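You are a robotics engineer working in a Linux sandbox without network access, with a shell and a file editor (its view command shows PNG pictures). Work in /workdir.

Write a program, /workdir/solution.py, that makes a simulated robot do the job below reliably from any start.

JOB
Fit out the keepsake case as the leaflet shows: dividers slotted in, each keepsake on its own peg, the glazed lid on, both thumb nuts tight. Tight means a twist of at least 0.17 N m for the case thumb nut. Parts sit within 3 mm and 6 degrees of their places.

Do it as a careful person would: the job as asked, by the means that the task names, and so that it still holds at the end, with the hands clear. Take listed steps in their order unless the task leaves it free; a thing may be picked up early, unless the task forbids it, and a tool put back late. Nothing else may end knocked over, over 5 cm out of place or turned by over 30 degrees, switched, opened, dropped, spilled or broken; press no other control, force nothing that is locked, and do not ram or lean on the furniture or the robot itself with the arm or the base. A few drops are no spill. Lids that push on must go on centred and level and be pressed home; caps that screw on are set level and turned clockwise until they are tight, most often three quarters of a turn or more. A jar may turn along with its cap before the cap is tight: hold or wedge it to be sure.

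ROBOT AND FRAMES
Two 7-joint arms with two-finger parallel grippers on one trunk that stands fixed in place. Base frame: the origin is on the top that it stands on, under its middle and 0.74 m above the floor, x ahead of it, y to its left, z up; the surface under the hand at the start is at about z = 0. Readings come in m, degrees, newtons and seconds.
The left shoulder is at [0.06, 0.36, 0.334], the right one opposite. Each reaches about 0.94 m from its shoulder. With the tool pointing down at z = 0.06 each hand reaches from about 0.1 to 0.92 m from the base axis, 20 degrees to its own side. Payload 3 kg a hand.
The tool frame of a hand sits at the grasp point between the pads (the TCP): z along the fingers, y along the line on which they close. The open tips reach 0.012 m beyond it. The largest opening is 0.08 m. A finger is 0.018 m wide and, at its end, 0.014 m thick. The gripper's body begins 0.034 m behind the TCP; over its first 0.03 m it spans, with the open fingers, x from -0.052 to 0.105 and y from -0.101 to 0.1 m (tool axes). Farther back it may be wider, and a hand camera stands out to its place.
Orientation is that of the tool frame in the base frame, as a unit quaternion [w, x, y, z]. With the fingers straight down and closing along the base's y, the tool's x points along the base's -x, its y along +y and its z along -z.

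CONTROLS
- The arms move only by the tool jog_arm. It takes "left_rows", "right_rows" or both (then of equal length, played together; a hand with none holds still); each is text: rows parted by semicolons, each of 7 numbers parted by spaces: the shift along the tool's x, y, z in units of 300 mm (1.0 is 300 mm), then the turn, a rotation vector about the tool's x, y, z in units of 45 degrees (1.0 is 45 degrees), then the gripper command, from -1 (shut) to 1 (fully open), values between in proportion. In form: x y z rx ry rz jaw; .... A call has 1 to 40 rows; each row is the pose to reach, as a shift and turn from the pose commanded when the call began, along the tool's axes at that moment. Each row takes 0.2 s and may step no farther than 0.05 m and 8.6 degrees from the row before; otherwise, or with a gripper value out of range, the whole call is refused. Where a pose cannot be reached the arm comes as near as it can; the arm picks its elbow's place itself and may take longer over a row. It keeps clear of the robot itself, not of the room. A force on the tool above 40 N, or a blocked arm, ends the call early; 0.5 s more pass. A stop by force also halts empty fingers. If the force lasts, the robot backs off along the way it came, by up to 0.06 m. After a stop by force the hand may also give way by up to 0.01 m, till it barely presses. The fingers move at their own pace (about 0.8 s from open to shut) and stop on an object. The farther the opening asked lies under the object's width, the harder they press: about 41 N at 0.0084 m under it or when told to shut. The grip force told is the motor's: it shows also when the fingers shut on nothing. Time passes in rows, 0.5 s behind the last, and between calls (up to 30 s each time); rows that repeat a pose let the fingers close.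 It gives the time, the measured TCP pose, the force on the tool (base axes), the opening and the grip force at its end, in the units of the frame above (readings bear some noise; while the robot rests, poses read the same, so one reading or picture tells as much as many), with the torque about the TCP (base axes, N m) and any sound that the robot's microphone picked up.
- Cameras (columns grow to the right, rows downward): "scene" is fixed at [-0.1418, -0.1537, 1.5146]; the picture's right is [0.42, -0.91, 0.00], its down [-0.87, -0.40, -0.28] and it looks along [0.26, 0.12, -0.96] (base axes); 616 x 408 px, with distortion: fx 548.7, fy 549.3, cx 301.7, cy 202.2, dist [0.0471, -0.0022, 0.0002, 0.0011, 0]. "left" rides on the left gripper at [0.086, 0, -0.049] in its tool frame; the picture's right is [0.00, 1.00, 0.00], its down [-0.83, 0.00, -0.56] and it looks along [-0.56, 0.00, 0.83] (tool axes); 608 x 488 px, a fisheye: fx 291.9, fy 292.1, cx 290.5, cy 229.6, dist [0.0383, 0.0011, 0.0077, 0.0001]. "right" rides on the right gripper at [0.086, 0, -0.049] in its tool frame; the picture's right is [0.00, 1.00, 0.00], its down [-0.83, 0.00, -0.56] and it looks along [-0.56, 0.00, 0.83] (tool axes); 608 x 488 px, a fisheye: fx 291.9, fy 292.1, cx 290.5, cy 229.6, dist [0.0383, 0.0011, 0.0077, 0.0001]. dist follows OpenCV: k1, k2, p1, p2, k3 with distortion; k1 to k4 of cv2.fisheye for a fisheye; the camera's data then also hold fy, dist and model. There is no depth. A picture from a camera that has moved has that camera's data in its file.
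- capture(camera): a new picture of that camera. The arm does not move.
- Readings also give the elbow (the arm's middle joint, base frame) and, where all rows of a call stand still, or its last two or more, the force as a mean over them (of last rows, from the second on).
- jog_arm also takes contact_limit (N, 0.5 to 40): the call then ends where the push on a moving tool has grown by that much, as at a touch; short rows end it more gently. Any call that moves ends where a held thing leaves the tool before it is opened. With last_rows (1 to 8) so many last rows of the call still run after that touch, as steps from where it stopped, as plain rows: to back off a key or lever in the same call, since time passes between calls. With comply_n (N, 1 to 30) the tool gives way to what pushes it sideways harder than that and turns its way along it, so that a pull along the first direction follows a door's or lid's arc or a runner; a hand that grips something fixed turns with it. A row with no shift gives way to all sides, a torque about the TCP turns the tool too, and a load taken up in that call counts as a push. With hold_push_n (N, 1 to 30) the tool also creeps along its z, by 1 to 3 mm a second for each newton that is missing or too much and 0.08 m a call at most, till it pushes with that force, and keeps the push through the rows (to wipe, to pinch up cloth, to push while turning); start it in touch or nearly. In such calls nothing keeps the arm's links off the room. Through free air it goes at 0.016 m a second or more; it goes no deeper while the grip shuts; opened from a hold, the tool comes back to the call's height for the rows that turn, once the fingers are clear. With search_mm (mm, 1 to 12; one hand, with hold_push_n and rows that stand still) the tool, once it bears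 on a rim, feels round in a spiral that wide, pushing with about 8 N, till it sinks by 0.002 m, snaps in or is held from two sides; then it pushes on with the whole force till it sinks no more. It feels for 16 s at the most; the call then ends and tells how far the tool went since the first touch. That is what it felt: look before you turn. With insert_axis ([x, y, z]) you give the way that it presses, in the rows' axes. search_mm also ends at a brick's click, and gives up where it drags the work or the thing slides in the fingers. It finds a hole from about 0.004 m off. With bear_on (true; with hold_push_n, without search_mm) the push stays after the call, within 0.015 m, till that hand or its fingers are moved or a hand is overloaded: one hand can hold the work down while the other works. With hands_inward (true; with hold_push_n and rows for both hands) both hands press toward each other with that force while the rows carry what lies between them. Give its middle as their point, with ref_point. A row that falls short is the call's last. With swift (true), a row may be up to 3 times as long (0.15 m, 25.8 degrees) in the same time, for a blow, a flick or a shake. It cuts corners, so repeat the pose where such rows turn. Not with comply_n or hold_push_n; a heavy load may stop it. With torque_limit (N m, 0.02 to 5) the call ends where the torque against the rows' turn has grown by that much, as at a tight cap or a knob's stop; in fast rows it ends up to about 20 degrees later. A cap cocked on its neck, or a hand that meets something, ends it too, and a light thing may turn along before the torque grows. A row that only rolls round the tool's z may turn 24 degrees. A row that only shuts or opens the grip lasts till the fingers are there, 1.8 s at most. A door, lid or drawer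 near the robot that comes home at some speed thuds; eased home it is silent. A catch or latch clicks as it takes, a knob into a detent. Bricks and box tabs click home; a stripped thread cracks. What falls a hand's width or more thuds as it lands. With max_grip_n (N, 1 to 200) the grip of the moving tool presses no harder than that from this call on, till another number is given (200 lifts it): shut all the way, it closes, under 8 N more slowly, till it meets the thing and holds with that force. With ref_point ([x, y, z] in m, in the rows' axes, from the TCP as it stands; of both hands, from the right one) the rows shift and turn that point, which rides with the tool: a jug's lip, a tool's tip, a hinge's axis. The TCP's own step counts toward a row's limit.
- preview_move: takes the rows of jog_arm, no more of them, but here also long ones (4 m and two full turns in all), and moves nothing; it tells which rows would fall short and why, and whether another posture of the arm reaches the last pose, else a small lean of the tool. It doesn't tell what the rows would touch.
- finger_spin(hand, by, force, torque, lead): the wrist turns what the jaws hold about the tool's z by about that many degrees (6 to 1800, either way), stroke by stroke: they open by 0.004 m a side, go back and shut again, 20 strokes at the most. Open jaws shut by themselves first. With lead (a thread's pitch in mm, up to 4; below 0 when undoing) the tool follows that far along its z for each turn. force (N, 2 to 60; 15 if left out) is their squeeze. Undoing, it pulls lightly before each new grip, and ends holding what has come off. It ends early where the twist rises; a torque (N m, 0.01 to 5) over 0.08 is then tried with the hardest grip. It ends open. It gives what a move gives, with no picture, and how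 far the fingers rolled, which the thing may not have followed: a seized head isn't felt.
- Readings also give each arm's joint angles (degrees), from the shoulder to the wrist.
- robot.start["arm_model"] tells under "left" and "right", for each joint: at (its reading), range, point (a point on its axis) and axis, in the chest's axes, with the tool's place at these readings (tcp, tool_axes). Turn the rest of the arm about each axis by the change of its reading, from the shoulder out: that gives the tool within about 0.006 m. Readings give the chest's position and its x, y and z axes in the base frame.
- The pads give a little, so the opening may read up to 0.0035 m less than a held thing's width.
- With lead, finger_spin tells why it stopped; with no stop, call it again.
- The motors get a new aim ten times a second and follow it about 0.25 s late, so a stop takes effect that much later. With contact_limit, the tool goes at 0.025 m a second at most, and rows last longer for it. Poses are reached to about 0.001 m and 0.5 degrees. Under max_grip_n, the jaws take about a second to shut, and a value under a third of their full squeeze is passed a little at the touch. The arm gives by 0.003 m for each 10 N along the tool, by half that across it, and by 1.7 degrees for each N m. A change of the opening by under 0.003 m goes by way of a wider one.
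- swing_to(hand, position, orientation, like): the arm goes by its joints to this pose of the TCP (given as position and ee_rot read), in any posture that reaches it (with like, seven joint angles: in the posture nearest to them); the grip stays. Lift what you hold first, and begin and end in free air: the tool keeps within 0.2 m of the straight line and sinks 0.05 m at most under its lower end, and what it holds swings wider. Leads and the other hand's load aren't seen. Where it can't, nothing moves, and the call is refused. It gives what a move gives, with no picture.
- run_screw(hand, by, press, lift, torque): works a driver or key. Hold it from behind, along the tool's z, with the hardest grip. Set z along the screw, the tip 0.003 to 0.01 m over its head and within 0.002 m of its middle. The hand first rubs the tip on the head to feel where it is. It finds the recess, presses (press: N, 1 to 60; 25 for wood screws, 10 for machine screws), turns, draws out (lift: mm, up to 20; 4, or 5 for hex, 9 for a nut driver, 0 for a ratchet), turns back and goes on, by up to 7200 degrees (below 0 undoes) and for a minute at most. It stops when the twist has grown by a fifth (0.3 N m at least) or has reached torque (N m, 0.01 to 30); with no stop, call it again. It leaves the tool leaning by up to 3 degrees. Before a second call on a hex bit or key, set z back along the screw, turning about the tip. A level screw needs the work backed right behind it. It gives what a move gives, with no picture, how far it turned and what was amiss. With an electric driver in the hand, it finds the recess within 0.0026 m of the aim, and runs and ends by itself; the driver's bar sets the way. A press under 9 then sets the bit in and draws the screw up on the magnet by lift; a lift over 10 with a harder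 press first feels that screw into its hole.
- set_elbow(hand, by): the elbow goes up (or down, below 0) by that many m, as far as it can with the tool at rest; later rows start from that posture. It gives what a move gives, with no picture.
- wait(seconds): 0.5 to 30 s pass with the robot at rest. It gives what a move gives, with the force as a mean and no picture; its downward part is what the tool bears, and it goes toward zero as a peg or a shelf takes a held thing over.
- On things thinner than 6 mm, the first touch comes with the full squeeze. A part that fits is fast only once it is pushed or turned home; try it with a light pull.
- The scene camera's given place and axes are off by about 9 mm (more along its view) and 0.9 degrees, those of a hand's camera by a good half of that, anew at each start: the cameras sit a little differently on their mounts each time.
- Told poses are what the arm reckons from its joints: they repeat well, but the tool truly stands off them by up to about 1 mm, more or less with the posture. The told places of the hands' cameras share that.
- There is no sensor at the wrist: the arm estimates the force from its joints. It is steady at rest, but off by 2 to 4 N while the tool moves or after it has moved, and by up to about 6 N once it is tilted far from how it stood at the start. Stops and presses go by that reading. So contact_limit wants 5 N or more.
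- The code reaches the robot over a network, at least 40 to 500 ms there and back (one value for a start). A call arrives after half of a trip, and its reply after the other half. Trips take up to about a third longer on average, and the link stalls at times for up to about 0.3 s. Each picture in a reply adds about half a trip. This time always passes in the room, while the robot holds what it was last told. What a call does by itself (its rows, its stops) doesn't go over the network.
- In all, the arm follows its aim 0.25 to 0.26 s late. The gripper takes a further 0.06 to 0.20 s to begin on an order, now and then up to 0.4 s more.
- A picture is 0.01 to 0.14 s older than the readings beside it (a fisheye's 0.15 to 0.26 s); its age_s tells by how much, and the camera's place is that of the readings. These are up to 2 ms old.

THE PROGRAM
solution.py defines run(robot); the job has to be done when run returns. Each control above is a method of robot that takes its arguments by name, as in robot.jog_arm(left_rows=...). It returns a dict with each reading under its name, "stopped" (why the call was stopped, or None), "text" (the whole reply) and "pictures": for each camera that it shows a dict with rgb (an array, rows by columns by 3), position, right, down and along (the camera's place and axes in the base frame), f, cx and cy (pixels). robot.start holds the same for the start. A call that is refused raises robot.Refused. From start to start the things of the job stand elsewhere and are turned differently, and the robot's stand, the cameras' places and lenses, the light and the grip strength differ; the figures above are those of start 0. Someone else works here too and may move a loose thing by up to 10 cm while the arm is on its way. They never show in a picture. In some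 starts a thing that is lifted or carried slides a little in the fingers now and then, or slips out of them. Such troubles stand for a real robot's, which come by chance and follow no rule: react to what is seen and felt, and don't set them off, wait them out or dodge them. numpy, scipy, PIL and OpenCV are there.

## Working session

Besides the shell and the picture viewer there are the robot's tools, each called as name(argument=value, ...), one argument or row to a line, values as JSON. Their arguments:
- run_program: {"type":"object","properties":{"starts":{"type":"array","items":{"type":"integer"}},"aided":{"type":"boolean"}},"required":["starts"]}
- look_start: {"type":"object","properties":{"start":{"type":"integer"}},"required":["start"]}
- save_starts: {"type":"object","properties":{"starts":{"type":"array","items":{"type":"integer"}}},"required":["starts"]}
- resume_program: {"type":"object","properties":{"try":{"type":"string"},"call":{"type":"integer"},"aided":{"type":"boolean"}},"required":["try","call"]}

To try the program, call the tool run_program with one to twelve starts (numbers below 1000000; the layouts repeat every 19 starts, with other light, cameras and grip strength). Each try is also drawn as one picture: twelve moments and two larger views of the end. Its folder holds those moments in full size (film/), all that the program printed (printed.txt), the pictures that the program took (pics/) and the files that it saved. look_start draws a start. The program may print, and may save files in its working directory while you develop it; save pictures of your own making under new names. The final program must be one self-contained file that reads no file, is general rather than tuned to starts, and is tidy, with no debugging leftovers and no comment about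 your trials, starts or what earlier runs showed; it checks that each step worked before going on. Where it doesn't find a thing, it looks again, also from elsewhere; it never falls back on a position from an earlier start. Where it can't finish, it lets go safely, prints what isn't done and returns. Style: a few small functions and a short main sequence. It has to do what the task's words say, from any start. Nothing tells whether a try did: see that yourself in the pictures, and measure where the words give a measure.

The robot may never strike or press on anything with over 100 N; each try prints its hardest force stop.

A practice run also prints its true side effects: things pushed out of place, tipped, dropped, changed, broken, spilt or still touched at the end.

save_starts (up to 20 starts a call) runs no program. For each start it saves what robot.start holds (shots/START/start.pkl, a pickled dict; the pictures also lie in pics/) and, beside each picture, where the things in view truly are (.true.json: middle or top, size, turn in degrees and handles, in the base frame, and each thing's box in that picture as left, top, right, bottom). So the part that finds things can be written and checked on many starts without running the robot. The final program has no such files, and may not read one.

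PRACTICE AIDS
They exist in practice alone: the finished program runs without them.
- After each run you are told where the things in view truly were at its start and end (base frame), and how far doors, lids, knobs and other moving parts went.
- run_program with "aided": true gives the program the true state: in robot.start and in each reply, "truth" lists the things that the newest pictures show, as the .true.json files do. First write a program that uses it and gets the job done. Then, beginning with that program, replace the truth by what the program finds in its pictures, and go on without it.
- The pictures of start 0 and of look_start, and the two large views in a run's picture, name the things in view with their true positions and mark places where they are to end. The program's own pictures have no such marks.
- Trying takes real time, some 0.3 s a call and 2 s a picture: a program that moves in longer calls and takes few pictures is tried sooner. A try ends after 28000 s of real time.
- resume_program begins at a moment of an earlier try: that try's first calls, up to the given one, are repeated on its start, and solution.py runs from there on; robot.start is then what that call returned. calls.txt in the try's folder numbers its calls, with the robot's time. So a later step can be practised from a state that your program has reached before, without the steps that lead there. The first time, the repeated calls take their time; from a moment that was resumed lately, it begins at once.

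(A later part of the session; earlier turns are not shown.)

run_program(
  starts=[0,1,4,6,7],
  aided=true,
)

```text
start 0: the program ran to its end; ended at 1267 s after 825 calls; force stops 0; side effects: none; picture: runs/021_start0/film.png
truly, at the start (base frame, m): keepsake case middle [0.407, 0.115, 0.046], turned -90.0 degrees; long divider middle [0.289, 0.115, 0.022], turned -90.0 degrees; short divider middle [0.242, 0.195, 0.022], turned -90.0 degrees; short divider middle [0.242, 0.035, 0.022], turned -90.0 degrees; short divider middle [0.197, 0.115, 0.022], turned -90.0 degrees; urchin shell middle [0.271, -0.251, 0.011], turned 7.0 degrees; pine cone middle [0.385, -0.061, 0.028], turned -73.0 degrees; thread reel middle [0.131, 0.072, 0.016], turned 82.0 degrees; table bell middle [0.297, -0.053, 0.027], turned -177.0 degrees; bottle cork middle [0.472, -0.221, 0.027], turned -78.0 degrees; chess pawn middle [0.402, -0.107, 0.028], turned -66.0 degrees; toy lighthouse middle [0.176, -0.193, 0.028], turned -145.0 degrees; painted egg middle [0.115, -0.097, 0.017], turned 172.0 degrees; glazed case lid middle [0.368, 0.452, 0.017], turned -50.0 degrees; case thumb nut middle [0.453, -0.095, 0.014], turned 23.0 degrees; case thumb nut middle [0.4, -0.189, 0.014], turned -60.0 degrees
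truly, at the end (base frame, m): keepsake case middle [0.407, 0.118, 0.046], turned -90.0 degrees; long divider middle [0.407, 0.118, 0.03], turned -90.0 degrees; short divider middle [0.407, 0.118, 0.03], turned 0.0 degrees; short divider middle [0.407, 0.056, 0.03], turned 0.0 degrees; short divider middle [0.407, 0.18, 0.03], turned 0.0 degrees; urchin shell middle [0.444, 0.225, 0.03], turned -83.0 degrees; pine cone middle [0.385, -0.061, 0.028], turned -73.0 degrees; thread reel middle [0.131, 0.072, 0.016], turned 82.0 degrees; table bell middle [0.297, -0.053, 0.027], turned -177.0 degrees; bottle cork middle [0.472, -0.221, 0.027], turned -78.0 degrees; chess pawn middle [0.402, -0.107, 0.028], turned -66.0 degrees; toy lighthouse middle [0.176, -0.193, 0.028], turned -145.0 degrees; painted egg middle [0.115, -0.097, 0.017], turned 172.0 degrees; glazed case lid middle [0.368, 0.452, 0.017], turned -50.0 degrees; case thumb nut middle [0.453, -0.095, 0.014], turned 23.0 degrees; keepsake project board middle [0.347, 0.115, 0.01], turned -90.0 degrees
short divider: no hand finds room to get there
urchin shell: it does not go in
urchin shell: it does not go in
urchin shell: it does not go in
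urchin shell: it does not go in
urchin shell: it does not go in
urchin shell: it does not go in
The hand does not come free: it slipped out of the fingers
urchin shell: it does not go in
urchin shell: it does not go in
DEV ABORT

start 1: the program ran to its end; ended at 749 s after 461 calls; force stops 0; side effects: kc short1 is still touched; picture: runs/021_start1/film.png
truly, at the start (base frame, m): keepsake case middle [0.407, 0.215, 0.046], turned -90.0 degrees; long divider middle [0.289, 0.215, 0.022], turned -90.0 degrees; short divider middle [0.242, 0.295, 0.022], turned -90.0 degrees; short divider middle [0.242, 0.135, 0.022], turned -90.0 degrees; short divider middle [0.197, 0.215, 0.022], turned -90.0 degrees; urchin shell middle [0.177, 0.061, 0.02], turned -147.0 degrees; pine cone middle [0.256, -0.163, 0.011], turned -4.0 degrees; thread reel middle [0.336, -0.019, 0.025], turned -112.0 degrees; table bell middle [0.601, -0.055, 0.018], turned 38.0 degrees; bottle cork middle [0.394, -0.127, 0.027], turned -153.0 degrees; chess pawn middle [0.058, 0.069, 0.019], turned 176.0 degrees; toy lighthouse middle [0.462, -0.033, 0.028], turned 38.0 degrees; painted egg middle [0.503, -0.128, 0.026], turned 119.0 degrees; glazed case lid middle [0.347, 0.475, 0.017], turned 0.0 degrees; case thumb nut middle [0.383, -0.037, 0.014], turned 80.0 degrees; case thumb nut middle [0.252, -0.08, 0.014], turned -105.0 degrees
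truly, at the end (base frame, m): keepsake case middle [0.407, 0.215, 0.046], turned -90.0 degrees; long divider middle [0.407, 0.216, 0.03], turned -90.0 degrees; short divider middle [0.242, 0.295, 0.022], turned -90.0 degrees; short divider middle [0.4, -0.24, 0.041], turned -120.0 degrees; short divider middle [0.399, -0.241, 0.013], turned -120.0 degrees; urchin shell middle [0.177, 0.061, 0.02], turned -147.0 degrees; pine cone middle [0.256, -0.163, 0.011], turned -4.0 degrees; thread reel middle [0.336, -0.019, 0.025], turned -112.0 degrees; table bell middle [0.601, -0.055, 0.018], turned 38.0 degrees; bottle cork middle [0.394, -0.127, 0.027], turned -153.0 degrees; chess pawn middle [0.058, 0.069, 0.019], turned 176.0 degrees; toy lighthouse middle [0.462, -0.033, 0.028], turned 38.0 degrees; painted egg middle [0.503, -0.128, 0.026], turned 119.0 degrees; glazed case lid middle [0.347, 0.475, 0.017], turned 0.0 degrees; case thumb nut middle [0.383, -0.037, 0.014], turned 80.0 degrees; case thumb nut middle [0.252, -0.08, 0.014], turned -105.0 degrees
short divider: it does not go in
The hand does not come free: the right hand did not get through
short divider: no hand finds room to get there
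short divider: no hand finds room to get there
short divider: no hand finds room to get there
short divider: no hand finds room to get there
short divider: no hand finds room to get there
short divider: no hand finds room to get there
short divider: no hand finds room to get there
The hand does not come free: the right hand did not get through
DEV ABORT

start 4: the program ran to its end; ended at 1273 s after 763 calls; force stops 0; side effects: kc pawn is still touched; picture: runs/021_start4/film.png
truly, at the start (base frame, m): keepsake case middle [0.4, 0.118, 0.046], turned -90.0 degrees; long divider middle [0.282, 0.117, 0.022], turned -90.0 degrees; short divider middle [0.235, 0.197, 0.022], turned -90.0 degrees; short divider middle [0.236, 0.037, 0.022], turned -90.0 degrees; short divider middle [0.19, 0.117, 0.022], turned -90.0 degrees; urchin shell middle [0.288, -0.12, 0.02], turned -24.0 degrees; pine cone middle [0.226, -0.246, 0.019], turned 101.0 degrees; thread reel middle [0.609, -0.151, 0.016], turned -86.0 degrees; table bell middle [0.267, -0.19, 0.027], turned -67.0 degrees; bottle cork middle [0.497, -0.197, 0.027], turned 5.0 degrees; chess pawn middle [0.126, -0.012, 0.01], turned 109.0 degrees; toy lighthouse middle [0.29, -0.268, 0.011], turned 178.0 degrees; painted egg middle [0.378, -0.262, 0.017], turned -126.0 degrees; glazed case lid middle [0.288, 0.401, 0.017], turned -167.0 degrees; case thumb nut middle [0.089, 0.159, 0.005], turned -177.0 degrees; case thumb nut middle [0.091, -0.114, 0.005], turned 21.0 degrees
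truly, at the end (base frame, m): keepsake case middle [0.4, 0.117, 0.046], turned -89.0 degrees; long divider middle [0.4, 0.117, 0.03], turned -89.0 degrees; short divider middle [0.4, 0.117, 0.03], turned 1.0 degrees; short divider middle [0.4, 0.055, 0.03], turned 1.0 degrees; short divider middle [0.399, 0.179, 0.03], turned 1.0 degrees; urchin shell middle [0.43, 0.21, 0.028], turned 22.0 degrees; pine cone middle [0.43, 0.148, 0.036], turned -94.0 degrees; thread reel middle [0.43, 0.087, 0.033], turned -87.0 degrees; table bell middle [0.432, 0.025, 0.035], turned -66.0 degrees; bottle cork middle [0.368, 0.209, 0.035], turned 50.0 degrees; chess pawn middle [0.262, -0.16, 0.039], turned -157.0 degrees; toy lighthouse middle [0.29, -0.268, 0.011], turned 178.0 degrees; painted egg middle [0.378, -0.262, 0.017], turned -126.0 degrees; glazed case lid middle [0.288, 0.401, 0.017], turned -167.0 degrees; case thumb nut middle [0.089, 0.159, 0.005], turned -177.0 degrees; case thumb nut middle [0.091, -0.114, 0.005], turned 21.0 degrees
long divider: the bottle cork is no longer where it was
long divider: no hand finds room to get there
Stopped: the chess pawn could not be put in its place. Not done: chess pawn, toy lighthouse, painted egg, lid, thumb nut, thumb nut

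start 6: the program ran to its end; ended at 720 s after 414 calls; force stops 0; side effects: kc short0 is still touched; picture: runs/021_start6/film.png
truly, at the start (base frame, m): keepsake case middle [0.421, 0.202, 0.046], turned -95.0 degrees; long divider middle [0.289, 0.215, 0.022], turned -90.0 degrees; short divider middle [0.242, 0.295, 0.022], turned -90.0 degrees; short divider middle [0.242, 0.135, 0.022], turned -90.0 degrees; short divider middle [0.197, 0.215, 0.022], turned -90.0 degrees; urchin shell middle [0.114, 0.152, 0.011], turned -3.0 degrees; pine cone middle [0.418, -0.222, 0.019], turned -101.0 degrees; thread reel middle [0.296, 0.041, 0.025], turned 73.0 degrees; table bell middle [0.398, -0.022, 0.027], turned 36.0 degrees; bottle cork middle [0.496, -0.089, 0.027], turned 40.0 degrees; chess pawn middle [0.58, -0.03, 0.019], turned 81.0 degrees; toy lighthouse middle [0.489, -0.042, 0.028], turned -84.0 degrees; painted egg middle [0.074, -0.038, 0.017], turned -113.0 degrees; glazed case lid middle [0.3, 0.557, 0.017], turned 5.0 degrees; case thumb nut middle [0.111, 0.243, 0.005], turned 171.0 degrees; case thumb nut middle [0.288, -0.141, 0.011], turned 120.0 degrees
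truly, at the end (base frame, m): keepsake case middle [0.419, 0.202, 0.046], turned -94.0 degrees; long divider middle [0.419, 0.202, 0.03], turned -94.0 degrees; short divider middle [0.415, 0.139, 0.078], turned -5.0 degrees; short divider middle [0.424, 0.264, 0.03], turned -5.0 degrees; short divider middle [0.2, -0.2, 0.013], turned -120.0 degrees; urchin shell middle [0.114, 0.152, 0.011], turned -3.0 degrees; pine cone middle [0.418, -0.222, 0.019], turned -101.0 degrees; thread reel middle [0.296, 0.041, 0.025], turned 73.0 degrees; table bell middle [0.398, -0.022, 0.027], turned 36.0 degrees; bottle cork middle [0.496, -0.089, 0.027], turned 40.0 degrees; chess pawn middle [0.58, -0.03, 0.019], turned 81.0 degrees; toy lighthouse middle [0.489, -0.042, 0.028], turned -84.0 degrees; painted egg middle [0.074, -0.038, 0.017], turned -113.0 degrees; glazed case lid middle [0.3, 0.557, 0.017], turned 5.0 degrees; case thumb nut middle [0.111, 0.243, 0.005], turned 171.0 degrees; case thumb nut middle [0.288, -0.142, 0.011], turned 120.0 degrees
short divider: no hand finds room to get there
The hand does not come free: the right hand did not get through
short divider: the right hand did not get through
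The hand does not come free: the right hand did not get through
short divider: the right hand did not get through
The hand does not come free: the right hand did not get through
short divider: the right hand did not get through
The hand does not come free: the right hand did not get through
short divider: it does not go in
short divider: no hand finds room to get there
DEV ABORT

start 7: the program ran to its end; ended at 877 s after 446 calls; force stops 0; side effects: none; picture: runs/021_start7/film.png
truly, at the start (base frame, m): keepsake case middle [0.407, 0.215, 0.046], turned -90.0 degrees; long divider middle [0.289, 0.215, 0.022], turned -90.0 degrees; short divider middle [0.242, 0.295, 0.022], turned -90.0 degrees; short divider middle [0.242, 0.135, 0.022], turned -90.0 degrees; short divider middle [0.197, 0.215, 0.022], turned -90.0 degrees; urchin shell middle [0.589, -0.084, 0.011], turned -168.0 degrees; pine cone middle [0.265, -0.128, 0.028], turned 176.0 degrees; thread reel middle [0.127, -0.027, 0.013], turned -101.0 degrees; table bell middle [0.247, -0.172, 0.018], turned -100.0 degrees; bottle cork middle [0.185, -0.133, 0.027], turned -91.0 degrees; chess pawn middle [0.22, 0.035, 0.028], turned 51.0 degrees; toy lighthouse middle [0.515, -0.119, 0.028], turned 159.0 degrees; painted egg middle [0.152, 0.25, 0.017], turned -76.0 degrees; glazed case lid middle [0.386, 0.544, 0.017], turned -64.0 degrees; case thumb nut middle [0.118, -0.113, 0.005], turned -61.0 degrees; case thumb nut middle [0.09, 0.213, 0.005], turned -16.0 degrees
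truly, at the end (base frame, m): keepsake case middle [0.407, 0.215, 0.046], turned -90.0 degrees; long divider middle [0.289, 0.215, 0.022], turned -90.0 degrees; short divider middle [0.242, 0.295, 0.022], turned -90.0 degrees; short divider middle [0.242, 0.135, 0.022], turned -90.0 degrees; short divider middle [0.197, 0.215, 0.022], turned -90.0 degrees; pine cone middle [0.265, -0.128, 0.028], turned 176.0 degrees; thread reel middle [0.127, -0.027, 0.013], turned -101.0 degrees; table bell middle [0.247, -0.172, 0.018], turned -100.0 degrees; bottle cork middle [0.185, -0.133, 0.027], turned -91.0 degrees; chess pawn middle [0.22, 0.035, 0.028], turned 51.0 degrees; toy lighthouse middle [0.515, -0.119, 0.028], turned 159.0 degrees; painted egg middle [0.152, 0.25, 0.017], turned -76.0 degrees; glazed case lid middle [0.386, 0.544, 0.017], turned -64.0 degrees; case thumb nut middle [0.118, -0.113, 0.005], turned -61.0 degrees; case thumb nut middle [0.09, 0.213, 0.005], turned -16.0 degrees; keepsake project board middle [0.347, 0.215, 0.01], turned -90.0 degrees
long divider: the painted egg is no longer where it was
long divider: the painted egg is no longer where it was
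long divider: the painted egg is no longer where it was
long divider: the painted egg is no longer where it was
long divider: the painted egg is no longer where it was
long divider: the painted egg is no longer where it was
long divider: the painted egg is no longer where it was
long divider: the painted egg is no longer where it was
Stopped: the long divider could not be put in its place. Not done: long divider, short divider, short divider, short divider, urchin shell, pine cone, thread reel, table bell, bottle cork, chess pawn, toy lighthouse, painted egg, lid, thumb nut, thumb nut
```

```bash
cd /workdir/runs; cut -c1-210 021_start0/log.txt | head -110
```

```text
#32 t38 calibrate right mount [3.8, -2.9, -4.0, -0.4, 0.2, 0.2] case [406.7, 114.8, 9.0, -90.3, 0.0, 0.0] | 
#61 t73 calibrate left mount [-1.2, -2.5, 7.5, 0.1, -0.0, -0.5] case [406.6, 115.5, 9.0, -89.9, 0.0, 0.0] | 
#61 t73 search long divider at [289.0, 115.0, 21.0] err [-0.0, 0.5, -0.6] tilt 0/0 | 0.77/910 0.79/906 0.59/891
#61 t73 search short divider at [197.0, 115.0, 21.0] err [-0.1, 0.3, -0.9] tilt 0/0 | 0.83/608 0.87/593 0.88/597 0.73/598
#61 t73 search short divider at [242.0, 35.0, 21.0] err [-0.3, 0.5, -0.9] tilt 0/0 | 0.83/608 0.87/593 0.73/598 0.69/595
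#61 t73 search short divider at [242.0, 195.0, 22.0] err [-0.2, 0.1, -0.3] tilt 0/0 | 0.83/608 0.69/568 0.55/515 0.88/593
#61 t73 search lid at [367.0, 452.0, 18.0] err [-1.3, 0.3, 0.9] tilt 0/0 | 0.80/956 0.67/913
#61 t73 search urchin shell at [270.0, -252.0, 11.0] err [-1.1, -0.7, -0.1] tilt 0/0 | 0.72/485 84:0.73/587 89:0.71/658 178:0.75/493 14:0.71/453
#61 t73 search pine cone at [384.0, -62.0, 26.0] err [-0.9, -0.6, -1.5] tilt 0/0 | 0.79/547 93:0.56/806 102:0.56/743 175:0.76/523
#61 t73 search thread reel at [130.0, 72.0, 16.0] err [-0.6, -0.1, 0.4] tilt 0/0 | 0.75/539 99:0.48/728 89:0.49/790 22:0.64/447
#61 t73 search table bell at [297.0, -53.0, 26.0] err [-0.1, 0.3, -0.9] tilt 0/0 | 0.88/480 114:0.51/905 0.39/491 89:0.28/719 0.48/526 102:0.47/870 107:0.48/831
#61 t73 search bottle cork BAD at [472.0, -223.0, 26.0] err [0.2, -1.9, -1.0] tilt 21/0 | 0.61/381 88:0.69/434 94:0.57/463 178:0.68/341 21:0.67/297
#61 t73 search chess pawn at [402.0, -107.0, 27.0] err [-0.1, -0.2, -0.5] tilt 0/0 | 0.69/623 102:0.40/890 176:0.54/597
#61 t73 search toy lighthouse at [177.0, -192.0, 28.0] err [0.6, 1.2, -0.3] tilt 0/0 | 0.73/551 12:0.74/455
#61 t73 search painted egg at [115.0, -96.0, 17.0] err [-0.1, 0.5, -0.4] tilt 0/0 | 0.95/525 100:0.56/716 94:0.64/742 177:0.94/515
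#61 t73 search thumb nut at [399.0, -190.0, 14.0] err [-1.2, -1.4, -0.3] tilt 0/0 | 0.74/347 105:0.61/354 92:0.56/417 178:0.77/351 0.69/337 87:0.59/405 97:0.59/402 178:0.76/331
#61 t73 search thumb nut at [453.0, -94.0, 14.0] err [-0.4, 0.5, -0.4] tilt 0/0 | 0.69/337 87:0.59/405 97:0.59/402 178:0.76/331
#61 t73 make_out mat [346.9, 114.7, -0.1, 179.9, 0.0, -0.0] case [406.9, 115.3, 9.0, -89.9, 0.0, 0.0] | 0.74/347 105:0.61/354 92:0.56/417 178:0.77/351 0.69/337 87:0.59/405 97:0.59/402 178:0.76/331 0.69/337 87:0
#61 t73 ===== long divider cpu 52
#63 t107 approach left [289.0, 115.5, 34.4, -89.9, 0.0, 0.0] direct True | 
#72 t116 close_in at [288.0, 115.0, 21.0] err [-0.7, 0.3, -0.5] tilt 0/0 | 1.00/118 1.00/118 0.94/170 1.00/83 0.70/247 0.91/77
#75 t120 take width 3.6 in hand [0.7, -0.0, -25.4, 0.2, 0.1, -0.1] | 1.00/118 1.00/118 0.94/170 1.00/83 0.70/247 0.91/77
#79 t124 look_at_load change [-0.1, 0.3, 0.0, 0.1, 0.0, -0.0] at [407.0, 115.0, 80.0] err [0.1, 0.4, -0.6] tilt 0/0 | 179:0.85/34 179:0.97/32 175:0.85/34 175:0.67/36 173:0.62/34 162:0.62/48 173:0.66/32
#79 t124 take_aim goal [406.9, 116.9, 42.5, -90.0, -0.1, 0.1] case [406.3, 115.9, 9.0, -89.9] [0.407, 0.115, 0.046] | 179:0.85/34 179:0.97/32 175:0.85/34 175:0.67/36 173:0.62/34 162:0.62/48 173:0.66/32 0.89/158
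#81 t128 lower left -1.9 lag [0.1, -0.7, -1.9, -0.1] F [-1.0, -2.7, -0.2] | 
#83 t129 look_at_load change [0.1, -0.1, 0.0, -0.1, -0.0, 0.0] at [407.0, 116.0, 62.0] err [0.1, 0.6, -0.8] tilt 0/0 | 179:0.94/35 177:0.89/37 175:0.90/31 176:0.94/33 174:0.64/33 159:0.67/51 173:0.75/28
#84 t135 lower left -0.5 lag [-0.1, -0.4, -0.5, -0.1] F [0.3, -1.4, 2.1] | 
#90 t142 check_seat at [406.0, 116.0, 30.0] err [-0.7, 0.9, 0.0] tilt 0/0 fit [-0.1, -0.0, 0.0, -0.2, -0.0, -0.1] | 0.99/84
#90 t142 ===== short divider cpu 53
#93 t153 approach right [196.8, 132.3, 34.1, 90.2, -0.0, 0.0] direct True | 
#102 t162 close_in at [197.0, 115.0, 21.0] err [-0.2, -0.5, -0.8] tilt 0/0 | 1.00/94 1.00/94 0.92/186 0.90/92 0.95/278 0.98/92
#105 t166 take width 3.2 in hand [-16.9, -0.1, -26.1, -179.8, 0.2, -0.0] | 1.00/94 1.00/94 0.92/186 0.90/92 0.95/278 0.98/92
#109 t172 look_at_load change [-0.2, -0.3, -0.0, -0.5, -0.0, 0.1] at [406.0, 178.0, 80.0] err [0.1, -0.0, -0.2] tilt 0/0 | 179:0.89/65 179:0.89/65 179:0.89/66 178:0.83/64 179:0.91/65 166:0.64/56 171:0.67/49
#109 t172 take_aim goal [423.8, 177.6, 42.7, -0.1, 0.0, 0.0] case [406.5, 115.4, 9.0, -90.5] [0.407, 0.115, 0.046] | 179:0.89/65 179:0.89/65 179:0.89/66 178:0.83/64 179:0.91/65 166:0.64/56 171:0.67/49 0.87/337
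#111 t176 lower left -2.0 lag [0.1, -0.3, -2.0, 0.1] F [0.2, 0.2, -0.2] | 
#113 t177 look_at_load change [-0.9, 0.1, -0.0, 0.0, 0.0, 0.2] at [408.0, 178.0, 62.0] err [1.0, 0.5, -0.5] tilt 0/0 | 179:0.71/65 177:0.84/64 178:0.80/64 177:0.84/64 178:0.83/64 169:0.68/57 164:0.61/67
#114 t182 lower left 4.2 lag [-0.6, -0.1, 4.2, 0.1] F [-1.7, -1.5, 0.7] | 
#114 t182 goes_in MISS | 179:0.71/65 177:0.84/64 178:0.80/64 177:0.84/64 178:0.83/64 169:0.68/57 164:0.61/67
#119 t192 look_at_load change [1.0, -0.1, -0.0, -0.2, 0.0, 0.1] at [408.0, 178.0, 80.0] err [0.0, -0.5, -0.9] tilt 0/0 | 179:0.94/67 179:0.94/67 179:0.80/66 179:0.94/67 179:0.94/65 164:0.81/52 165:0.56/50
#119 t192 take_aim goal [390.3, 177.7, 42.6, 180.3, 0.1, 0.4] case [406.9, 115.5, 9.0, -90.2] [0.407, 0.115, 0.046] | 179:0.94/67 179:0.94/67 179:0.80/66 179:0.94/67 179:0.94/65 164:0.81/52 165:0.56/50 0.86/361
#121 t196 lower left 1.4 lag [0.4, 0.7, 1.4, 0.1] F [1.1, 0.0, 0.5] | 
#123 t197 look_at_load change [1.4, -0.0, 2.6, 0.1, -3.9, 0.1] at [408.0, 178.0, 68.0] err [0.2, 0.1, 0.5] tilt 3/5 | 179:0.64/67 175:0.88/65 174:0.88/65 178:0.75/65 175:0.85/65 165:0.76/55 170:0.83/66
#124 t202 lower left 13.0 lag [-0.1, 0.3, 13.0, 0.3] F [0.5, -0.2, 0.9] | 
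#124 t202 goes_in MISS | 179:0.64/67 175:0.88/65 174:0.88/65 178:0.75/65 175:0.85/65 165:0.76/55 170:0.83/66
#129 t207 look_at_load change [7.0, 0.0, 6.8, -0.1, -17.0, 0.3] at [411.0, 177.0, 86.0] err [2.0, -1.1, 0.6] tilt 16/16 | 175:0.43/68 169:0.45/67 175:0.57/70 165:0.56/64 176:0.48/66 157:0.60/53 167:0.71/68
#129 t207 take_aim TROUBLE no hand finds room to get there 175:0.43/68 169:0.45/67 175:0.57/70 165:0.56/64 176:0.48/66 157:0.60/53 167:0.71/68 0.86/347
#129 t207 PRINT short divider: no hand finds room to get there
#135 t220 lower left 1.3 lag [-0.9, -0.0, 1.3, -0.1] F [0.4, -1.9, 1.8] | 
#138 t224 set_down BAD at [219.0, -80.0, 22.0] err [-22.9, -115.1, -0.3] tilt 0/0 | 
#142 t228 TRUTH-CHANGE short divider [0.242, 0.035, 0.022] -> [0.218, -0.078, 0.022] tilt 0
#147 t233 preview right hand would fall short: row 17, 18, 19 (row 17: joint 2, 7 at its end (1 is at the shoulder); short by 0.001 m and 57.0 degrees; another posture of the arm
#148 t233 preview right hand would fall short: row 17 (row 17: joint 2, 7 at its end (1 is at the shoulder); short by 0.001 m and 65.0 degrees; another posture of the arm reaches
#149 t233 preview right hand would fall short: row 11, 12, 13, 14, 15, 16, 17, 18 (row 11: the arm would meet the robot's body; short by 0.001 m and 4.0 degrees; another posture 
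#150 t233 preview right hand would fall short: row 17, 18, 19, 20, 21, 22 (row 17: joint 2, 7 at its end (1 is at the shoulder); short by 0.001 m and 59.0 degrees; another postur
#151 t233 preview right hand would fall short: row 10, 11, 12, 13, 14, 15, 16 (row 10: the arm would meet the robot's body; short by 0.003 m and 8.0 degrees; another posture of t
#155 t240 search short divider at [218.0, -78.0, 22.0] err [-0.2, -0.4, -0.3] tilt 0/0 | 0.91/300 0.91/252 0.89/71
#155 t240 look_closer at [218.0, -78.0, 22.0] err [-0.2, -0.4, -0.3] tilt 0/0 doubtful False | 0.91/300 0.91/252 0.89/71
#157 t246 approach right [232.4, -87.1, 34.7, 149.6, 0.1, -0.3] direct True | 
#166 t255 close_in at [218.0, -78.0, 22.0] err [-0.2, -0.4, -0.2] tilt 0/0 | 0.95/103 0.95/103 0.87/205 0.84/102 0.82/307 0.75/102
#169 t260 take width 3.2 in hand [17.1, 0.0, -26.1, -179.9, -0.0, 0.0] | 0.95/103 0.95/103 0.87/205 0.84/102 0.82/307 0.75/102
#173 t266 look_at_load change [-0.4, -0.1, -0.0, -0.4, 0.0, 0.3] at [407.0, 177.0, 79.0] err [0.4, -0.2, -0.5] tilt 0/0 | 179:0.91/47 178:0.96/48 175:0.75/52 177:0.96/48 178:0.91/47 168:0.67/46 169:0.74/50
#173 t266 take_aim goal [424.5, 178.0, 42.6, 180.2, 0.1, 0.5] case [406.8, 115.7, 9.0, -90.2] [0.407, 0.115, 0.046] | 179:0.91/47 178:0.96/48 175:0.75/52 177:0.96/48 178:0.91/47 168:0.67/46 169:0.74/50 0.92/353
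#175 t269 lower left -2.2 lag [0.5, -0.6, -2.2, 0.0] F [-0.7, 0.6, 1.0] | 
#177 t270 look_at_load change [0.7, -0.0, -0.0, -0.1, 0.0, 0.1] at [408.0, 176.0, 61.0] err [0.3, -0.6, -0.7] tilt 0/0 | 179:0.77/48 179:0.70/47 176:0.73/51 176:0.74/47 178:0.78/50 168:0.63/46 167:0.55/51
#178 t276 lower left 2.9 lag [0.4, 0.2, 2.9, -0.1] F [-0.4, -1.6, 9.9] | 
#184 t284 check_seat at [407.0, 178.0, 30.0] err [-0.9, -0.3, 0.0] tilt 0/0 fit [-0.0, -0.5, 0.2, -0.2, 0.0, -0.0] | 1.00/59
#184 t284 ===== short divider cpu 63
#186 t288 approach right [241.7, 18.5, 34.1, 89.9, 0.0, 0.0] direct True | 
#195 t297 close_in at [242.0, 35.0, 21.0] err [0.1, -0.2, -0.7] tilt 0/0 | 1.00/94 1.00/94 0.97/185 1.00/91 0.93/276 0.79/91
#198 t302 take width 3.2 in hand [16.7, -0.1, -25.6, 180.0, -0.1, 0.2] | 1.00/94 1.00/94 0.97/185 1.00/91 0.93/276 0.79/91
#202 t308 look_at_load change [-0.2, -0.1, 0.0, -0.3, -0.0, 0.2] at [405.0, 53.0, 79.0] err [0.3, -0.6, -0.8] tilt 0/0 | 179:0.85/48 178:1.00/47 178:0.71/51 178:1.00/48 178:0.96/47 166:0.81/47 169:0.73/51
#202 t308 take_aim goal [423.9, 52.8, 41.9, 180.0, -0.1, 0.5] case [407.8, 114.8, 9.0, -90.5] [0.407, 0.115, 0.046] | 179:0.85/48 178:1.00/47 178:0.71/51 178:1.00/48 178:0.96/47 166:0.81/47 169:0.73/51 0.91/379
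#204 t312 lower left -2.3 lag [0.0, -0.1, -2.3, -0.0] F [-0.8, 2.1, -0.1] | 
#206 t313 look_at_load change [0.0, 0.1, -0.0, 0.1, 0.0, 0.2] at [407.0, 53.0, 61.0] err [-0.2, -0.4, -0.9] tilt 0/0 | 179:0.74/47 179:0.74/47 176:0.76/51 177:0.81/48 177:0.76/49 163:0.60/45 163:0.59/51
#207 t319 lower left 4.0 lag [0.2, 0.3, 4.0, 0.2] F [1.3, 1.4, -1.2] | 
#207 t319 goes_in MISS | 179:0.74/47 179:0.74/47 176:0.76/51 177:0.81/48 177:0.76/49 163:0.60/45 163:0.59/51
#212 t324 look_at_load change [0.0, 0.0, 0.0, -0.1, -0.0, 0.1] at [406.0, 52.0, 79.0] err [0.3, -0.2, -0.5] tilt 0/0 | 179:0.90/48 178:1.00/48 179:0.72/50 178:1.00/48 174:0.84/49 166:0.80/46 168:0.76/49
#212 t324 take_aim goal [423.5, 52.6, 42.2, 179.8, -0.0, 0.7] case [407.2, 114.8, 9.0, -90.6] [0.407, 0.115, 0.046] | 179:0.90/48 178:1.00/48 179:0.72/50 178:1.00/48 174:0.84/49 166:0.80/46 168:0.76/49 0.90/378
#214 t328 lower left -2.6 lag [-0.3, -0.1, -2.6, -0.3] F [-0.1, 0.5, -0.6] | 
#216 t329 look_at_load change [-0.0, 0.0, 0.0, 0.1, 0.0, 0.1] at [406.0, 52.0, 61.0] err [0.4, -0.5, -1.0] tilt 0/1 | 179:0.81/47 179:0.83/48 175:0.78/51 178:0.81/47 177:0.78/49 157:0.79/42 162:0.67/51
#217 t335 lower left 3.1 lag [0.6, 0.0, 3.1, -0.1] F [-0.6, -0.2, 0.7] | 
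#223 t342 check_seat at [407.0, 53.0, 30.0] err [-0.4, -0.2, 0.0] tilt 0/0 fit [0.0, -0.4, 0.1, 0.0, 0.0, 0.1] | 1.00/62
#223 t342 ===== short divider cpu 66
#225 t346 approach right [241.8, 212.1, 34.7, 90.1, -0.0, 0.0] direct True | 
#234 t355 close_in at [242.0, 195.0, 21.0] err [0.0, -0.4, -0.5] tilt 0/0 | 0.97/94 0.97/94 0.97/186 0.99/92 0.96/278 0.90/92
#237 t359 take width 3.2 in hand [-17.4, 0.1, -25.6, -180.0, 0.2, -0.3] | 0.97/94 0.97/94 0.97/186 0.99/92 0.96/278 0.90/92
#241 t364 look_at_load change [-0.6, -0.3, 0.0, -0.3, -0.0, 0.2] at [406.0, 114.0, 80.0] err [0.3, -0.7, -1.0] tilt 0/1 | 179:0.79/66 178:0.85/67 177:0.86/65 178:0.82/65 178:0.87/67 171:0.74/66 168:0.47/49
#241 t364 take_aim goal [390.3, 114.9, 42.4, 179.9, -0.0, -0.1] case [407.1, 114.4, 9.0, -90.5] [0.407, 0.115, 0.046] | 179:0.79/66 178:0.85/67 177:0.86/65 178:0.82/65 178:0.87/67 171:0.74/66 168:0.47/49 0.87/4
#243 t368 lower left -2.0 lag [-0.2, -0.3, -2.0, -0.2] F [0.0, 0.0, -0.1] | 
#245 t370 look_at_load change [-1.5, 0.5, 0.4, 0.3, 2.2, 1.4] at [406.0, 114.0, 62.0] err [-0.9, -0.7, -0.7] tilt 2/1 | 179:0.67/66 177:0.92/65 177:0.82/65 173:0.74/66 177:0.92/65 166:0.71/55 165:0.58/66
#246 t375 lower left -0.6 lag [-0.3, 0.2, -0.6, -0.2] F [-0.6, -1.7, 5.1] | 
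#252 t382 check_seat at [407.0, 114.0, 30.0] err [0.1, -0.6, 0.0] tilt 0/0 fit [0.0, 0.6, 0.1, -0.1, 0.0, 0.2] | 1.00/67
#252 t382 ===== urchin shell cpu 68
#255 t400 approach left [269.9, -251.7, 21.9, -90.0, 0.0, 0.0] direct True | 
#264 t409 close_in at [271.0, -250.0, 12.0] err [-0.1, 1.0, 0.8] tilt 0/0 | 0.77/94 0.81/93 0.83/186 0.86/92 0.85/288 0.90/102
#267 t413 take width 28.3 in hand [0.5, -0.0, -21.1, 90.0, 0.1, 0.1] | 0.77/94 0.81/93 0.83/186 0.86/92 0.85/288 0.90/102
#271 t421 look_at_load change [0.2, 1.1, -1.0, 0.0, -0.6, -0.4] at [438.0, 208.0, 78.0] err [-0.9, 1.7, 0.7] tilt 5/5 | 174:0.38/81 174:0.91/79 173:0.87/82 172:0.83/83 173:0.85/81 158:0.48/63 162:0.79/118
#271 t421 take_aim goal [437.6, 206.8, 38.4, -44.9, 0.2, 4.4] case [406.0, 114.8, 9.0, -90.1] [0.407, 0.115, 0.046] | 174:0.38/81 174:0.91/79 173:0.87/82 172:0.83/83 173:0.85/81 158:0.48/63 162:0.79/118 0.90/42
#273 t426 lower left 5.1 lag [-0.9, 0.0, 5.1, -0.2] F [-1.2, -0.9, 1.5] | 
#273 t426 goes_in MISS | 
#278 t432 look_at_load change [-0.0, 0.0, -0.1, -0.0, 0.1, 0.1] at [438.0, 207.0, 77.0] err [-1.8, 1.7, 0.3] tilt 5/8 | 175:0.80/79 174:0.91/82 175:0.81/80 173:0.71/82 171:0.90/116 167:0.69/75 160:0.69/125
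#278 t432 take_aim goal [437.7, 206.8, 38.2, -44.9, -0.0, 4.5] case [406.0, 114.9, 9.0, -90.1] [0.407, 0.115, 0.046] | 175:0.80/79 174:0.91/82 175:0.81/80 173:0.71/82 171:0.90/116 167:0.69/75 160:0.69/125 0.88/
#280 t437 lower left 5.9 lag [-0.6, -0.5, 5.9, 0.1] F [-2.8, -0.8, 1.9] | 
#280 t437 goes_in MISS | 
#285 t443 look_at_load change [-0.1, 1.2, 0.5, -0.0, 0.4, 4.3] at [437.0, 208.0, 78.0] err [-2.3, 1.9, 1.0] tilt 6/9 | 175:0.72/79 173:0.91/82 174:0.79/82 173:0.67/81 171:0.90/118 166:0.67/73 160:0.67/126
#289 t447 look_at_load change [-0.0, -0.0, -0.0, -0.0, 0.0, 0.1] at [437.0, 208.0, 77.0] err [-1.5, 1.7, 1.2] tilt 5/6 | 173:0.92/83 174:0.91/86 173:0.91/82 172:0.89/82 175:0.91/116 159:0.71/85 165:0.74/125
#289 t447 take_aim goal [437.3, 206.9, 37.9, -45.4, -4.3, 4.8] case [406.0, 114.9, 9.0, -90.2] [0.407, 0.115, 0.046] | 171:0.90/118 166:0.67/73 160:0.67/126 0.88/425 173:0.92/83 174:0.91/86 173:0.91/82 172:0.89
#291 t452 lower left 8.8 lag [0.7, 0.3, 8.8, -0.0] F [-0.8, -1.5, -0.1] | 
#291 t452 goes_in MISS | 
#296 t458 look_at_load change [-0.0, -0.1, -0.3, -0.0, 0.4, 2.7] at [437.0, 207.0, 77.0] err [-1.8, 1.3, 0.4] tilt 5/11 | 173:0.71/83 175:0.92/117 175:0.90/118 170:0.65/83 175:0.91/116 158:0.67/89 165:0.85/120
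```

```bash
cd /workdir/runs; ls -la --time-style=full-iso 021_start*/log.txt 021_start*/printed.txt 021_start*/pics/00[0-1]* | awk '{print $7,$9}' | head -40; for s in 0 1 4 6 7; do ls 021_start$s/pics | wc -l; tail -1 021_start$s/log.txt; done; cut -d'|' -f1 021_start1/log.txt | cut -c1-200 | head -90
```

```text
18:24:50.090842877 021_start0/log.txt
00:00:00.000000000 021_start0/pics/000_left.json
00:00:00.000000000 021_start0/pics/000_left.png
00:00:00.000000000 021_start0/pics/000_right.json
00:00:00.000000000 021_start0/pics/000_right.png
00:00:00.000000000 021_start0/pics/000_scene.json
00:00:00.000000000 021_start0/pics/000_scene.png
18:24:50.090842877 021_start0/printed.txt
17:56:34.407020237 021_start1/log.txt
00:00:00.000000000 021_start1/pics/000_left.json
00:00:00.000000000 021_start1/pics/000_left.png
00:00:00.000000000 021_start1/pics/000_right.json
00:00:00.000000000 021_start1/pics/000_right.png
00:00:00.000000000 021_start1/pics/000_scene.json
00:00:00.000000000 021_start1/pics/000_scene.png
17:56:34.407020237 021_start1/printed.txt
18:16:50.198864429 021_start4/log.txt
00:00:00.000000000 021_start4/pics/000_left.json
00:00:00.000000000 021_start4/pics/000_left.png
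00:00:00.000000000 021_start4/pics/000_right.json
00:00:00.000000000 021_start4/pics/000_right.png
00:00:00.000000000 021_start4/pics/000_scene.json
00:00:00.000000000 021_start4/pics/000_scene.png
18:16:50.198864429 021_start4/printed.txt
18:00:01.990909706 021_start6/log.txt
00:00:00.000000000 021_start6/pics/000_left.json
00:00:00.000000000 021_start6/pics/000_left.png
00:00:00.000000000 021_start6/pics/000_right.json
00:00:00.000000000 021_start6/pics/000_right.png
00:00:00.000000000 021_start6/pics/000_scene.json
00:00:00.000000000 021_start6/pics/000_scene.png
18:00:01.990909706 021_start6/printed.txt
17:55:24.370922174 021_start7/log.txt
00:00:00.000000000 021_start7/pics/000_left.json
00:00:00.000000000 021_start7/pics/000_left.png
00:00:00.000000000 021_start7/pics/000_right.json
00:00:00.000000000 021_start7/pics/000_right.png
00:00:00.000000000 021_start7/pics/000_scene.json
00:00:00.000000000 021_start7/pics/000_scene.png
17:55:24.370922174 021_start7/printed.txt
292
#825 t1267 END cpu 186 rss 236 MB
194
#461 t749 END cpu 131 rss 217 MB
312
#763 t1273 END cpu 225 rss 216 MB
166
#414 t720 END cpu 187 rss 305 MB
208
#446 t876 END cpu 113 rss 218 MB
#32 t39 calibrate right mount [2.2, 1.3, -5.9, 0.0, -0.1, -0.3] case [406.8, 215.1, 9.0, -90.2, 0.0, 0.0] 
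#62 t79 calibrate left mount [3.5, -5.5, -0.1, 0.3, 0.1, -0.1] case [406.3, 214.8, 9.0, -89.8, 0.0, 0.0] 
#62 t79 search long divider at [289.0, 215.0, 22.0] err [0.2, -0.4, -0.2] tilt 0/0 
#62 t79 search short divider at [197.0, 214.0, 22.0] err [-0.1, -0.5, -0.4] tilt 0/0 
#62 t79 search short divider at [242.0, 135.0, 21.0] err [-0.3, -0.5, -0.6] tilt 0/0 
#62 t79 search short divider at [242.0, 294.0, 22.0] err [-0.3, -0.7, -0.1] tilt 0/0 
#62 t79 search lid at [346.0, 474.0, 17.0] err [-1.3, -0.5, 0.1] tilt 0/0 
#62 t79 search urchin shell at [177.0, 61.0, 19.0] err [-0.5, -0.4, -0.7] tilt 0/0 
#62 t79 search pine cone at [255.0, -163.0, 10.0] err [-0.8, 0.4, -1.0] tilt 100/103 
#62 t79 search thread reel at [336.0, -20.0, 25.0] err [0.3, -0.6, 0.2] tilt 0/0 
#62 t79 search table bell at [602.0, -55.0, 17.0] err [0.7, -0.4, -0.8] tilt 0/0 
#62 t79 search bottle cork at [394.0, -128.0, 26.0] err [-0.2, -0.6, -1.1] tilt 0/0 
#62 t79 search chess pawn at [57.0, 68.0, 19.0] err [-0.7, -0.7, -0.4] tilt 0/0 
#62 t79 search toy lighthouse at [462.0, -33.0, 28.0] err [0.2, -0.1, -0.1] tilt 0/0 
#62 t79 search painted egg at [503.0, -128.0, 26.0] err [0.4, -0.4, -0.5] tilt 0/0 
#62 t79 search thumb nut at [383.0, -37.0, 13.0] err [-0.2, -0.4, -1.0] tilt 0/0 
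#62 t79 search thumb nut at [252.0, -80.0, 13.0] err [-0.2, -0.2, -0.8] tilt 0/0 
#62 t79 make_out mat [346.7, 215.1, -0.1, -179.9, 0.0, -0.0] case [406.9, 215.0, 9.0, -90.0, 0.0, 0.0] 
#62 t79 ===== long divider cpu 57
#65 t123 approach right [289.2, 214.6, 34.8, 90.0, -0.0, -0.0] direct True 
#74 t133 close_in at [289.0, 215.0, 22.0] err [0.1, -0.2, -0.1] tilt 0/0 
#77 t138 take width 3.5 in hand [0.0, -0.0, -26.0, -179.9, 0.1, 0.1] 
#81 t142 look_at_load change [-0.0, 0.2, -0.0, -0.2, 0.0, 0.2] at [407.0, 215.0, 80.0] err [-0.0, 0.5, -0.3] tilt 0/1 
#81 t142 take_aim goal [406.9, 215.3, 43.0, 89.9, 0.2, 0.3] case [407.0, 215.0, 9.0, -90.2] [0.407, 0.215, 0.046] 
#83 t146 lower left -2.0 lag [0.9, -0.0, -2.0, 0.1] F [1.1, 0.8, -0.5] 
#85 t147 look_at_load change [-0.0, 0.1, -0.0, -0.1, 0.0, 0.1] at [408.0, 215.0, 62.0] err [-0.0, 0.2, 0.1] tilt 0/1 
#86 t154 lower left 0.2 lag [0.4, 0.1, 0.2, -0.0] F [-0.9, -3.2, 4.6] 
#92 t162 check_seat at [407.0, 215.0, 30.0] err [-0.0, -1.0, -0.0] tilt 0/0 fit [-0.5, 0.1, 0.3, -0.0, -0.0, -0.0] 
#92 t162 ===== short divider cpu 59
#93 t162 preview right hand would fall short: row 7, 8, 9 (row 7: the arm would meet the other arm; short by 0.004 m and 0.0 degrees; another posture of the arm reaches the last
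#95 t165 approach right [197.0, 197.5, 34.6, 90.2, -0.0, 0.0] direct True 
#104 t175 close_in at [197.0, 215.0, 22.0] err [0.1, -0.4, -0.2] tilt 0/0 
#107 t179 take width 3.4 in hand [16.9, 0.1, -25.9, 179.9, 0.0, -0.2] 
#111 t185 look_at_load change [-0.2, 0.0, -0.0, -0.2, 0.0, -0.1] at [408.0, 277.0, 80.0] err [0.1, -0.0, 0.1] tilt 0/0 
#111 t185 take_aim goal [389.9, 277.8, 42.4, -0.0, -0.1, -0.5] case [406.7, 215.4, 9.0, -90.3] [0.407, 0.215, 0.046] 
#113 t189 lower left 5.4 lag [0.3, 0.3, 5.4, 0.2] F [0.7, 0.6, 0.3] 
#113 t189 goes_in MISS 
#118 t193 look_at_load change [-1.1, -0.0, -0.2, 0.0, 1.3, -0.1] at [408.0, 277.0, 80.0] err [0.9, 0.1, -0.8] tilt 1/1 
#118 t193 take_aim goal [389.6, 277.9, 43.1, -0.1, 1.2, -0.4] case [406.9, 215.6, 9.0, -90.3] [0.407, 0.215, 0.046] 
#120 t197 lower left -2.1 lag [-0.1, -0.2, -2.1, -0.1] F [-0.4, 0.1, 1.3] 
#122 t198 look_at_load change [0.0, 0.2, 0.0, -0.1, 0.0, 0.1] at [407.0, 277.0, 61.0] err [0.0, 0.3, -0.6] tilt 0/1 
#123 t205 lower left 5.0 lag [0.1, -0.2, 5.0, 0.2] F [-1.8, -2.5, 1.7] 
#123 t205 goes_in MISS 
#128 t210 look_at_load change [-0.0, -0.1, -0.0, 0.0, 0.0, -0.0] at [407.0, 278.0, 80.0] err [1.1, -0.0, -0.3] tilt 0/1 
#128 t210 take_aim goal [389.4, 278.1, 43.2, 0.1, 1.4, -0.4] case [406.8, 215.6, 9.0, -90.3] [0.407, 0.215, 0.046] 
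#130 t214 lower left -2.5 lag [-0.2, 0.2, -2.5, -0.4] F [0.6, 0.1, 0.8] 
#132 t215 look_at_load change [-5.1, 0.0, 6.9, 0.5, 8.6, 0.5] at [410.0, 277.0, 68.0] err [4.1, 0.5, 6.2] tilt 8/1 
#132 t215 goes_in MISS 
#137 t225 look_at_load change [0.5, -0.3, 0.1, -0.1, 0.0, -0.1] at [408.0, 277.0, 79.0] err [-4.5, 0.4, 5.4] tilt 0/9 
#137 t225 take_aim goal [425.9, 278.3, 39.3, 180.0, 10.0, 0.2] case [406.7, 215.5, 9.0, -90.1] [0.407, 0.215, 0.046] 
#139 t229 lower left 5.3 lag [-0.2, 0.7, 5.3, 0.1] F [-2.7, 0.8, 2.0] 
#139 t229 goes_in MISS 
#144 t233 look_at_load change [-0.0, -0.2, 0.0, 0.2, -0.0, -0.1] at [407.0, 277.0, 80.0] err [-4.2, -0.4, 5.0] tilt 0/9 
#144 t233 take_aim goal [425.9, 278.2, 39.3, 179.8, 9.9, 0.2] case [407.0, 215.7, 9.0, -90.1] [0.407, 0.215, 0.046] 
#146 t237 lower left 4.3 lag [-0.5, 0.5, 4.3, -0.1] F [-0.7, -0.4, 2.7] 
#146 t237 goes_in MISS 
#147 t239 PRINT short divider: it does not go in
#152 t253 set_down TROUBLE the right hand did not get through 
#152 t253 PRINT The hand does not come free: the right hand did not get through
#156 t262 lower left 8.1 lag [0.4, -0.4, 8.1, 0.2] F [0.8, -0.4, 0.1] 
#159 t266 set_down BAD at [400.0, -240.0, 20.0] err [158.3, -375.3, -1.9] tilt 0/0 
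#163 t271 TRUTH-CHANGE short divider [0.242, 0.135, 0.022] -> [0.398, -0.242, 0.013] tilt 0
#184 t297 search short divider BAD at [425.0, 405.0, 22.0] err [182.8, 109.7, 0.0] tilt 0/0 
#184 t297 search lid at [346.0, 475.0, 17.0] err [-0.9, -0.4, -0.1] tilt 0/0 
#184 t297 search chess pawn at [57.0, 68.0, 19.0] err [-0.7, -0.7, -0.4] tilt 0/0 
#184 t297 make_out mat [346.7, 215.1, -0.1, -179.9, 0.0, -0.0] case [406.6, 215.3, 9.0, -89.9, 0.0, 0.0] 
#184 t297 approach TROUBLE no hand finds room to get there 
#184 t297 take TROUBLE no hand finds room to get there 
#184 t297 PRINT short divider: no hand finds room to get there
#195 t321 preview left hand would fall short: row 16 (row 16: joint 7 at its end (1 is at the shoulder); short by 0.0 m and 33.0 degrees; another posture of the arm reaches the l
#196 t321 preview left hand would fall short: row 17 (row 17: joint 2, 7 at its end (1 is at the shoulder); short by 0.001 m and 44.0 degrees; another posture of the arm reaches 
#197 t321 preview left hand would fall short: row 17, 18, 19 (row 17: joint 2, 7 at its end (1 is at the shoulder); short by 0.002 m and 36.0 degrees; another posture of the arm 
#198 t321 preview left hand would fall short: row 16, 17, 18 (row 16: joint 7 at its end (1 is at the shoulder); short by 0.001 m and 27.0 degrees; another posture of the arm rea
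#202 t330 search short divider NONE [([0.242, 0.295, 0.022], 0), ([0.242, 0.135, 0.022], 0), ([0.398, -0.242, 0.013], 0)] 
#202 t330 look_closer NONE [([0.242, 0.295, 0.022], 0), ([0.242, 0.135, 0.022], 0), ([0.398, -0.242, 0.013], 0)] doubtful False 
#227 t361 search short divider BAD at [424.0, 405.0, 22.0] err [181.7, 109.7, -0.5] tilt 0/0 
#227 t361 search lid at [346.0, 475.0, 17.0] err [-1.0, -0.4, 0.1] tilt 0/0 
#227 t361 search chess pawn at [57.0, 68.0, 19.0] err [-0.6, -0.7, -0.4] tilt 0/0 
#227 t361 make_out mat [346.7, 215.1, -0.1, -179.9, 0.0, -0.0] case [406.5, 215.4, 9.0, -89.9, 0.0, 0.0] 
#227 t361 approach TROUBLE no hand finds room to get there 
#227 t361 take TROUBLE no hand finds room to get there 
#227 t361 PRINT short divider: no hand finds room to get there
#242 t395 search short divider NONE [([0.242, 0.295, 0.022], 0), ([0.242, 0.135, 0.022], 0), ([0.398, -0.242, 0.013], 0)] 
#242 t395 look_closer NONE [([0.242, 0.295, 0.022], 0), ([0.242, 0.135, 0.022], 0), ([0.398, -0.242, 0.013], 0)] doubtful False 
#267 t429 search short divider BAD at [424.0, 405.0, 22.0] err [182.0, 109.6, 0.1] tilt 0/0 
#267 t429 search lid at [346.0, 475.0, 17.0] err [-1.2, -0.3, 0.2] tilt 0/0 
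#267 t429 search chess pawn at [57.0, 68.0, 19.0] err [-0.7, -0.6, -0.5] tilt 0/0 
#267 t429 make_out mat [346.7, 215.1, -0.1, -179.9, 0.0, -0.0] case [406.7, 215.4, 9.0, -89.9, 0.0, 0.0] 
#267 t429 approach TROUBLE no hand finds room to get there 
#267 t429 take TROUBLE no hand finds room to get there 
```

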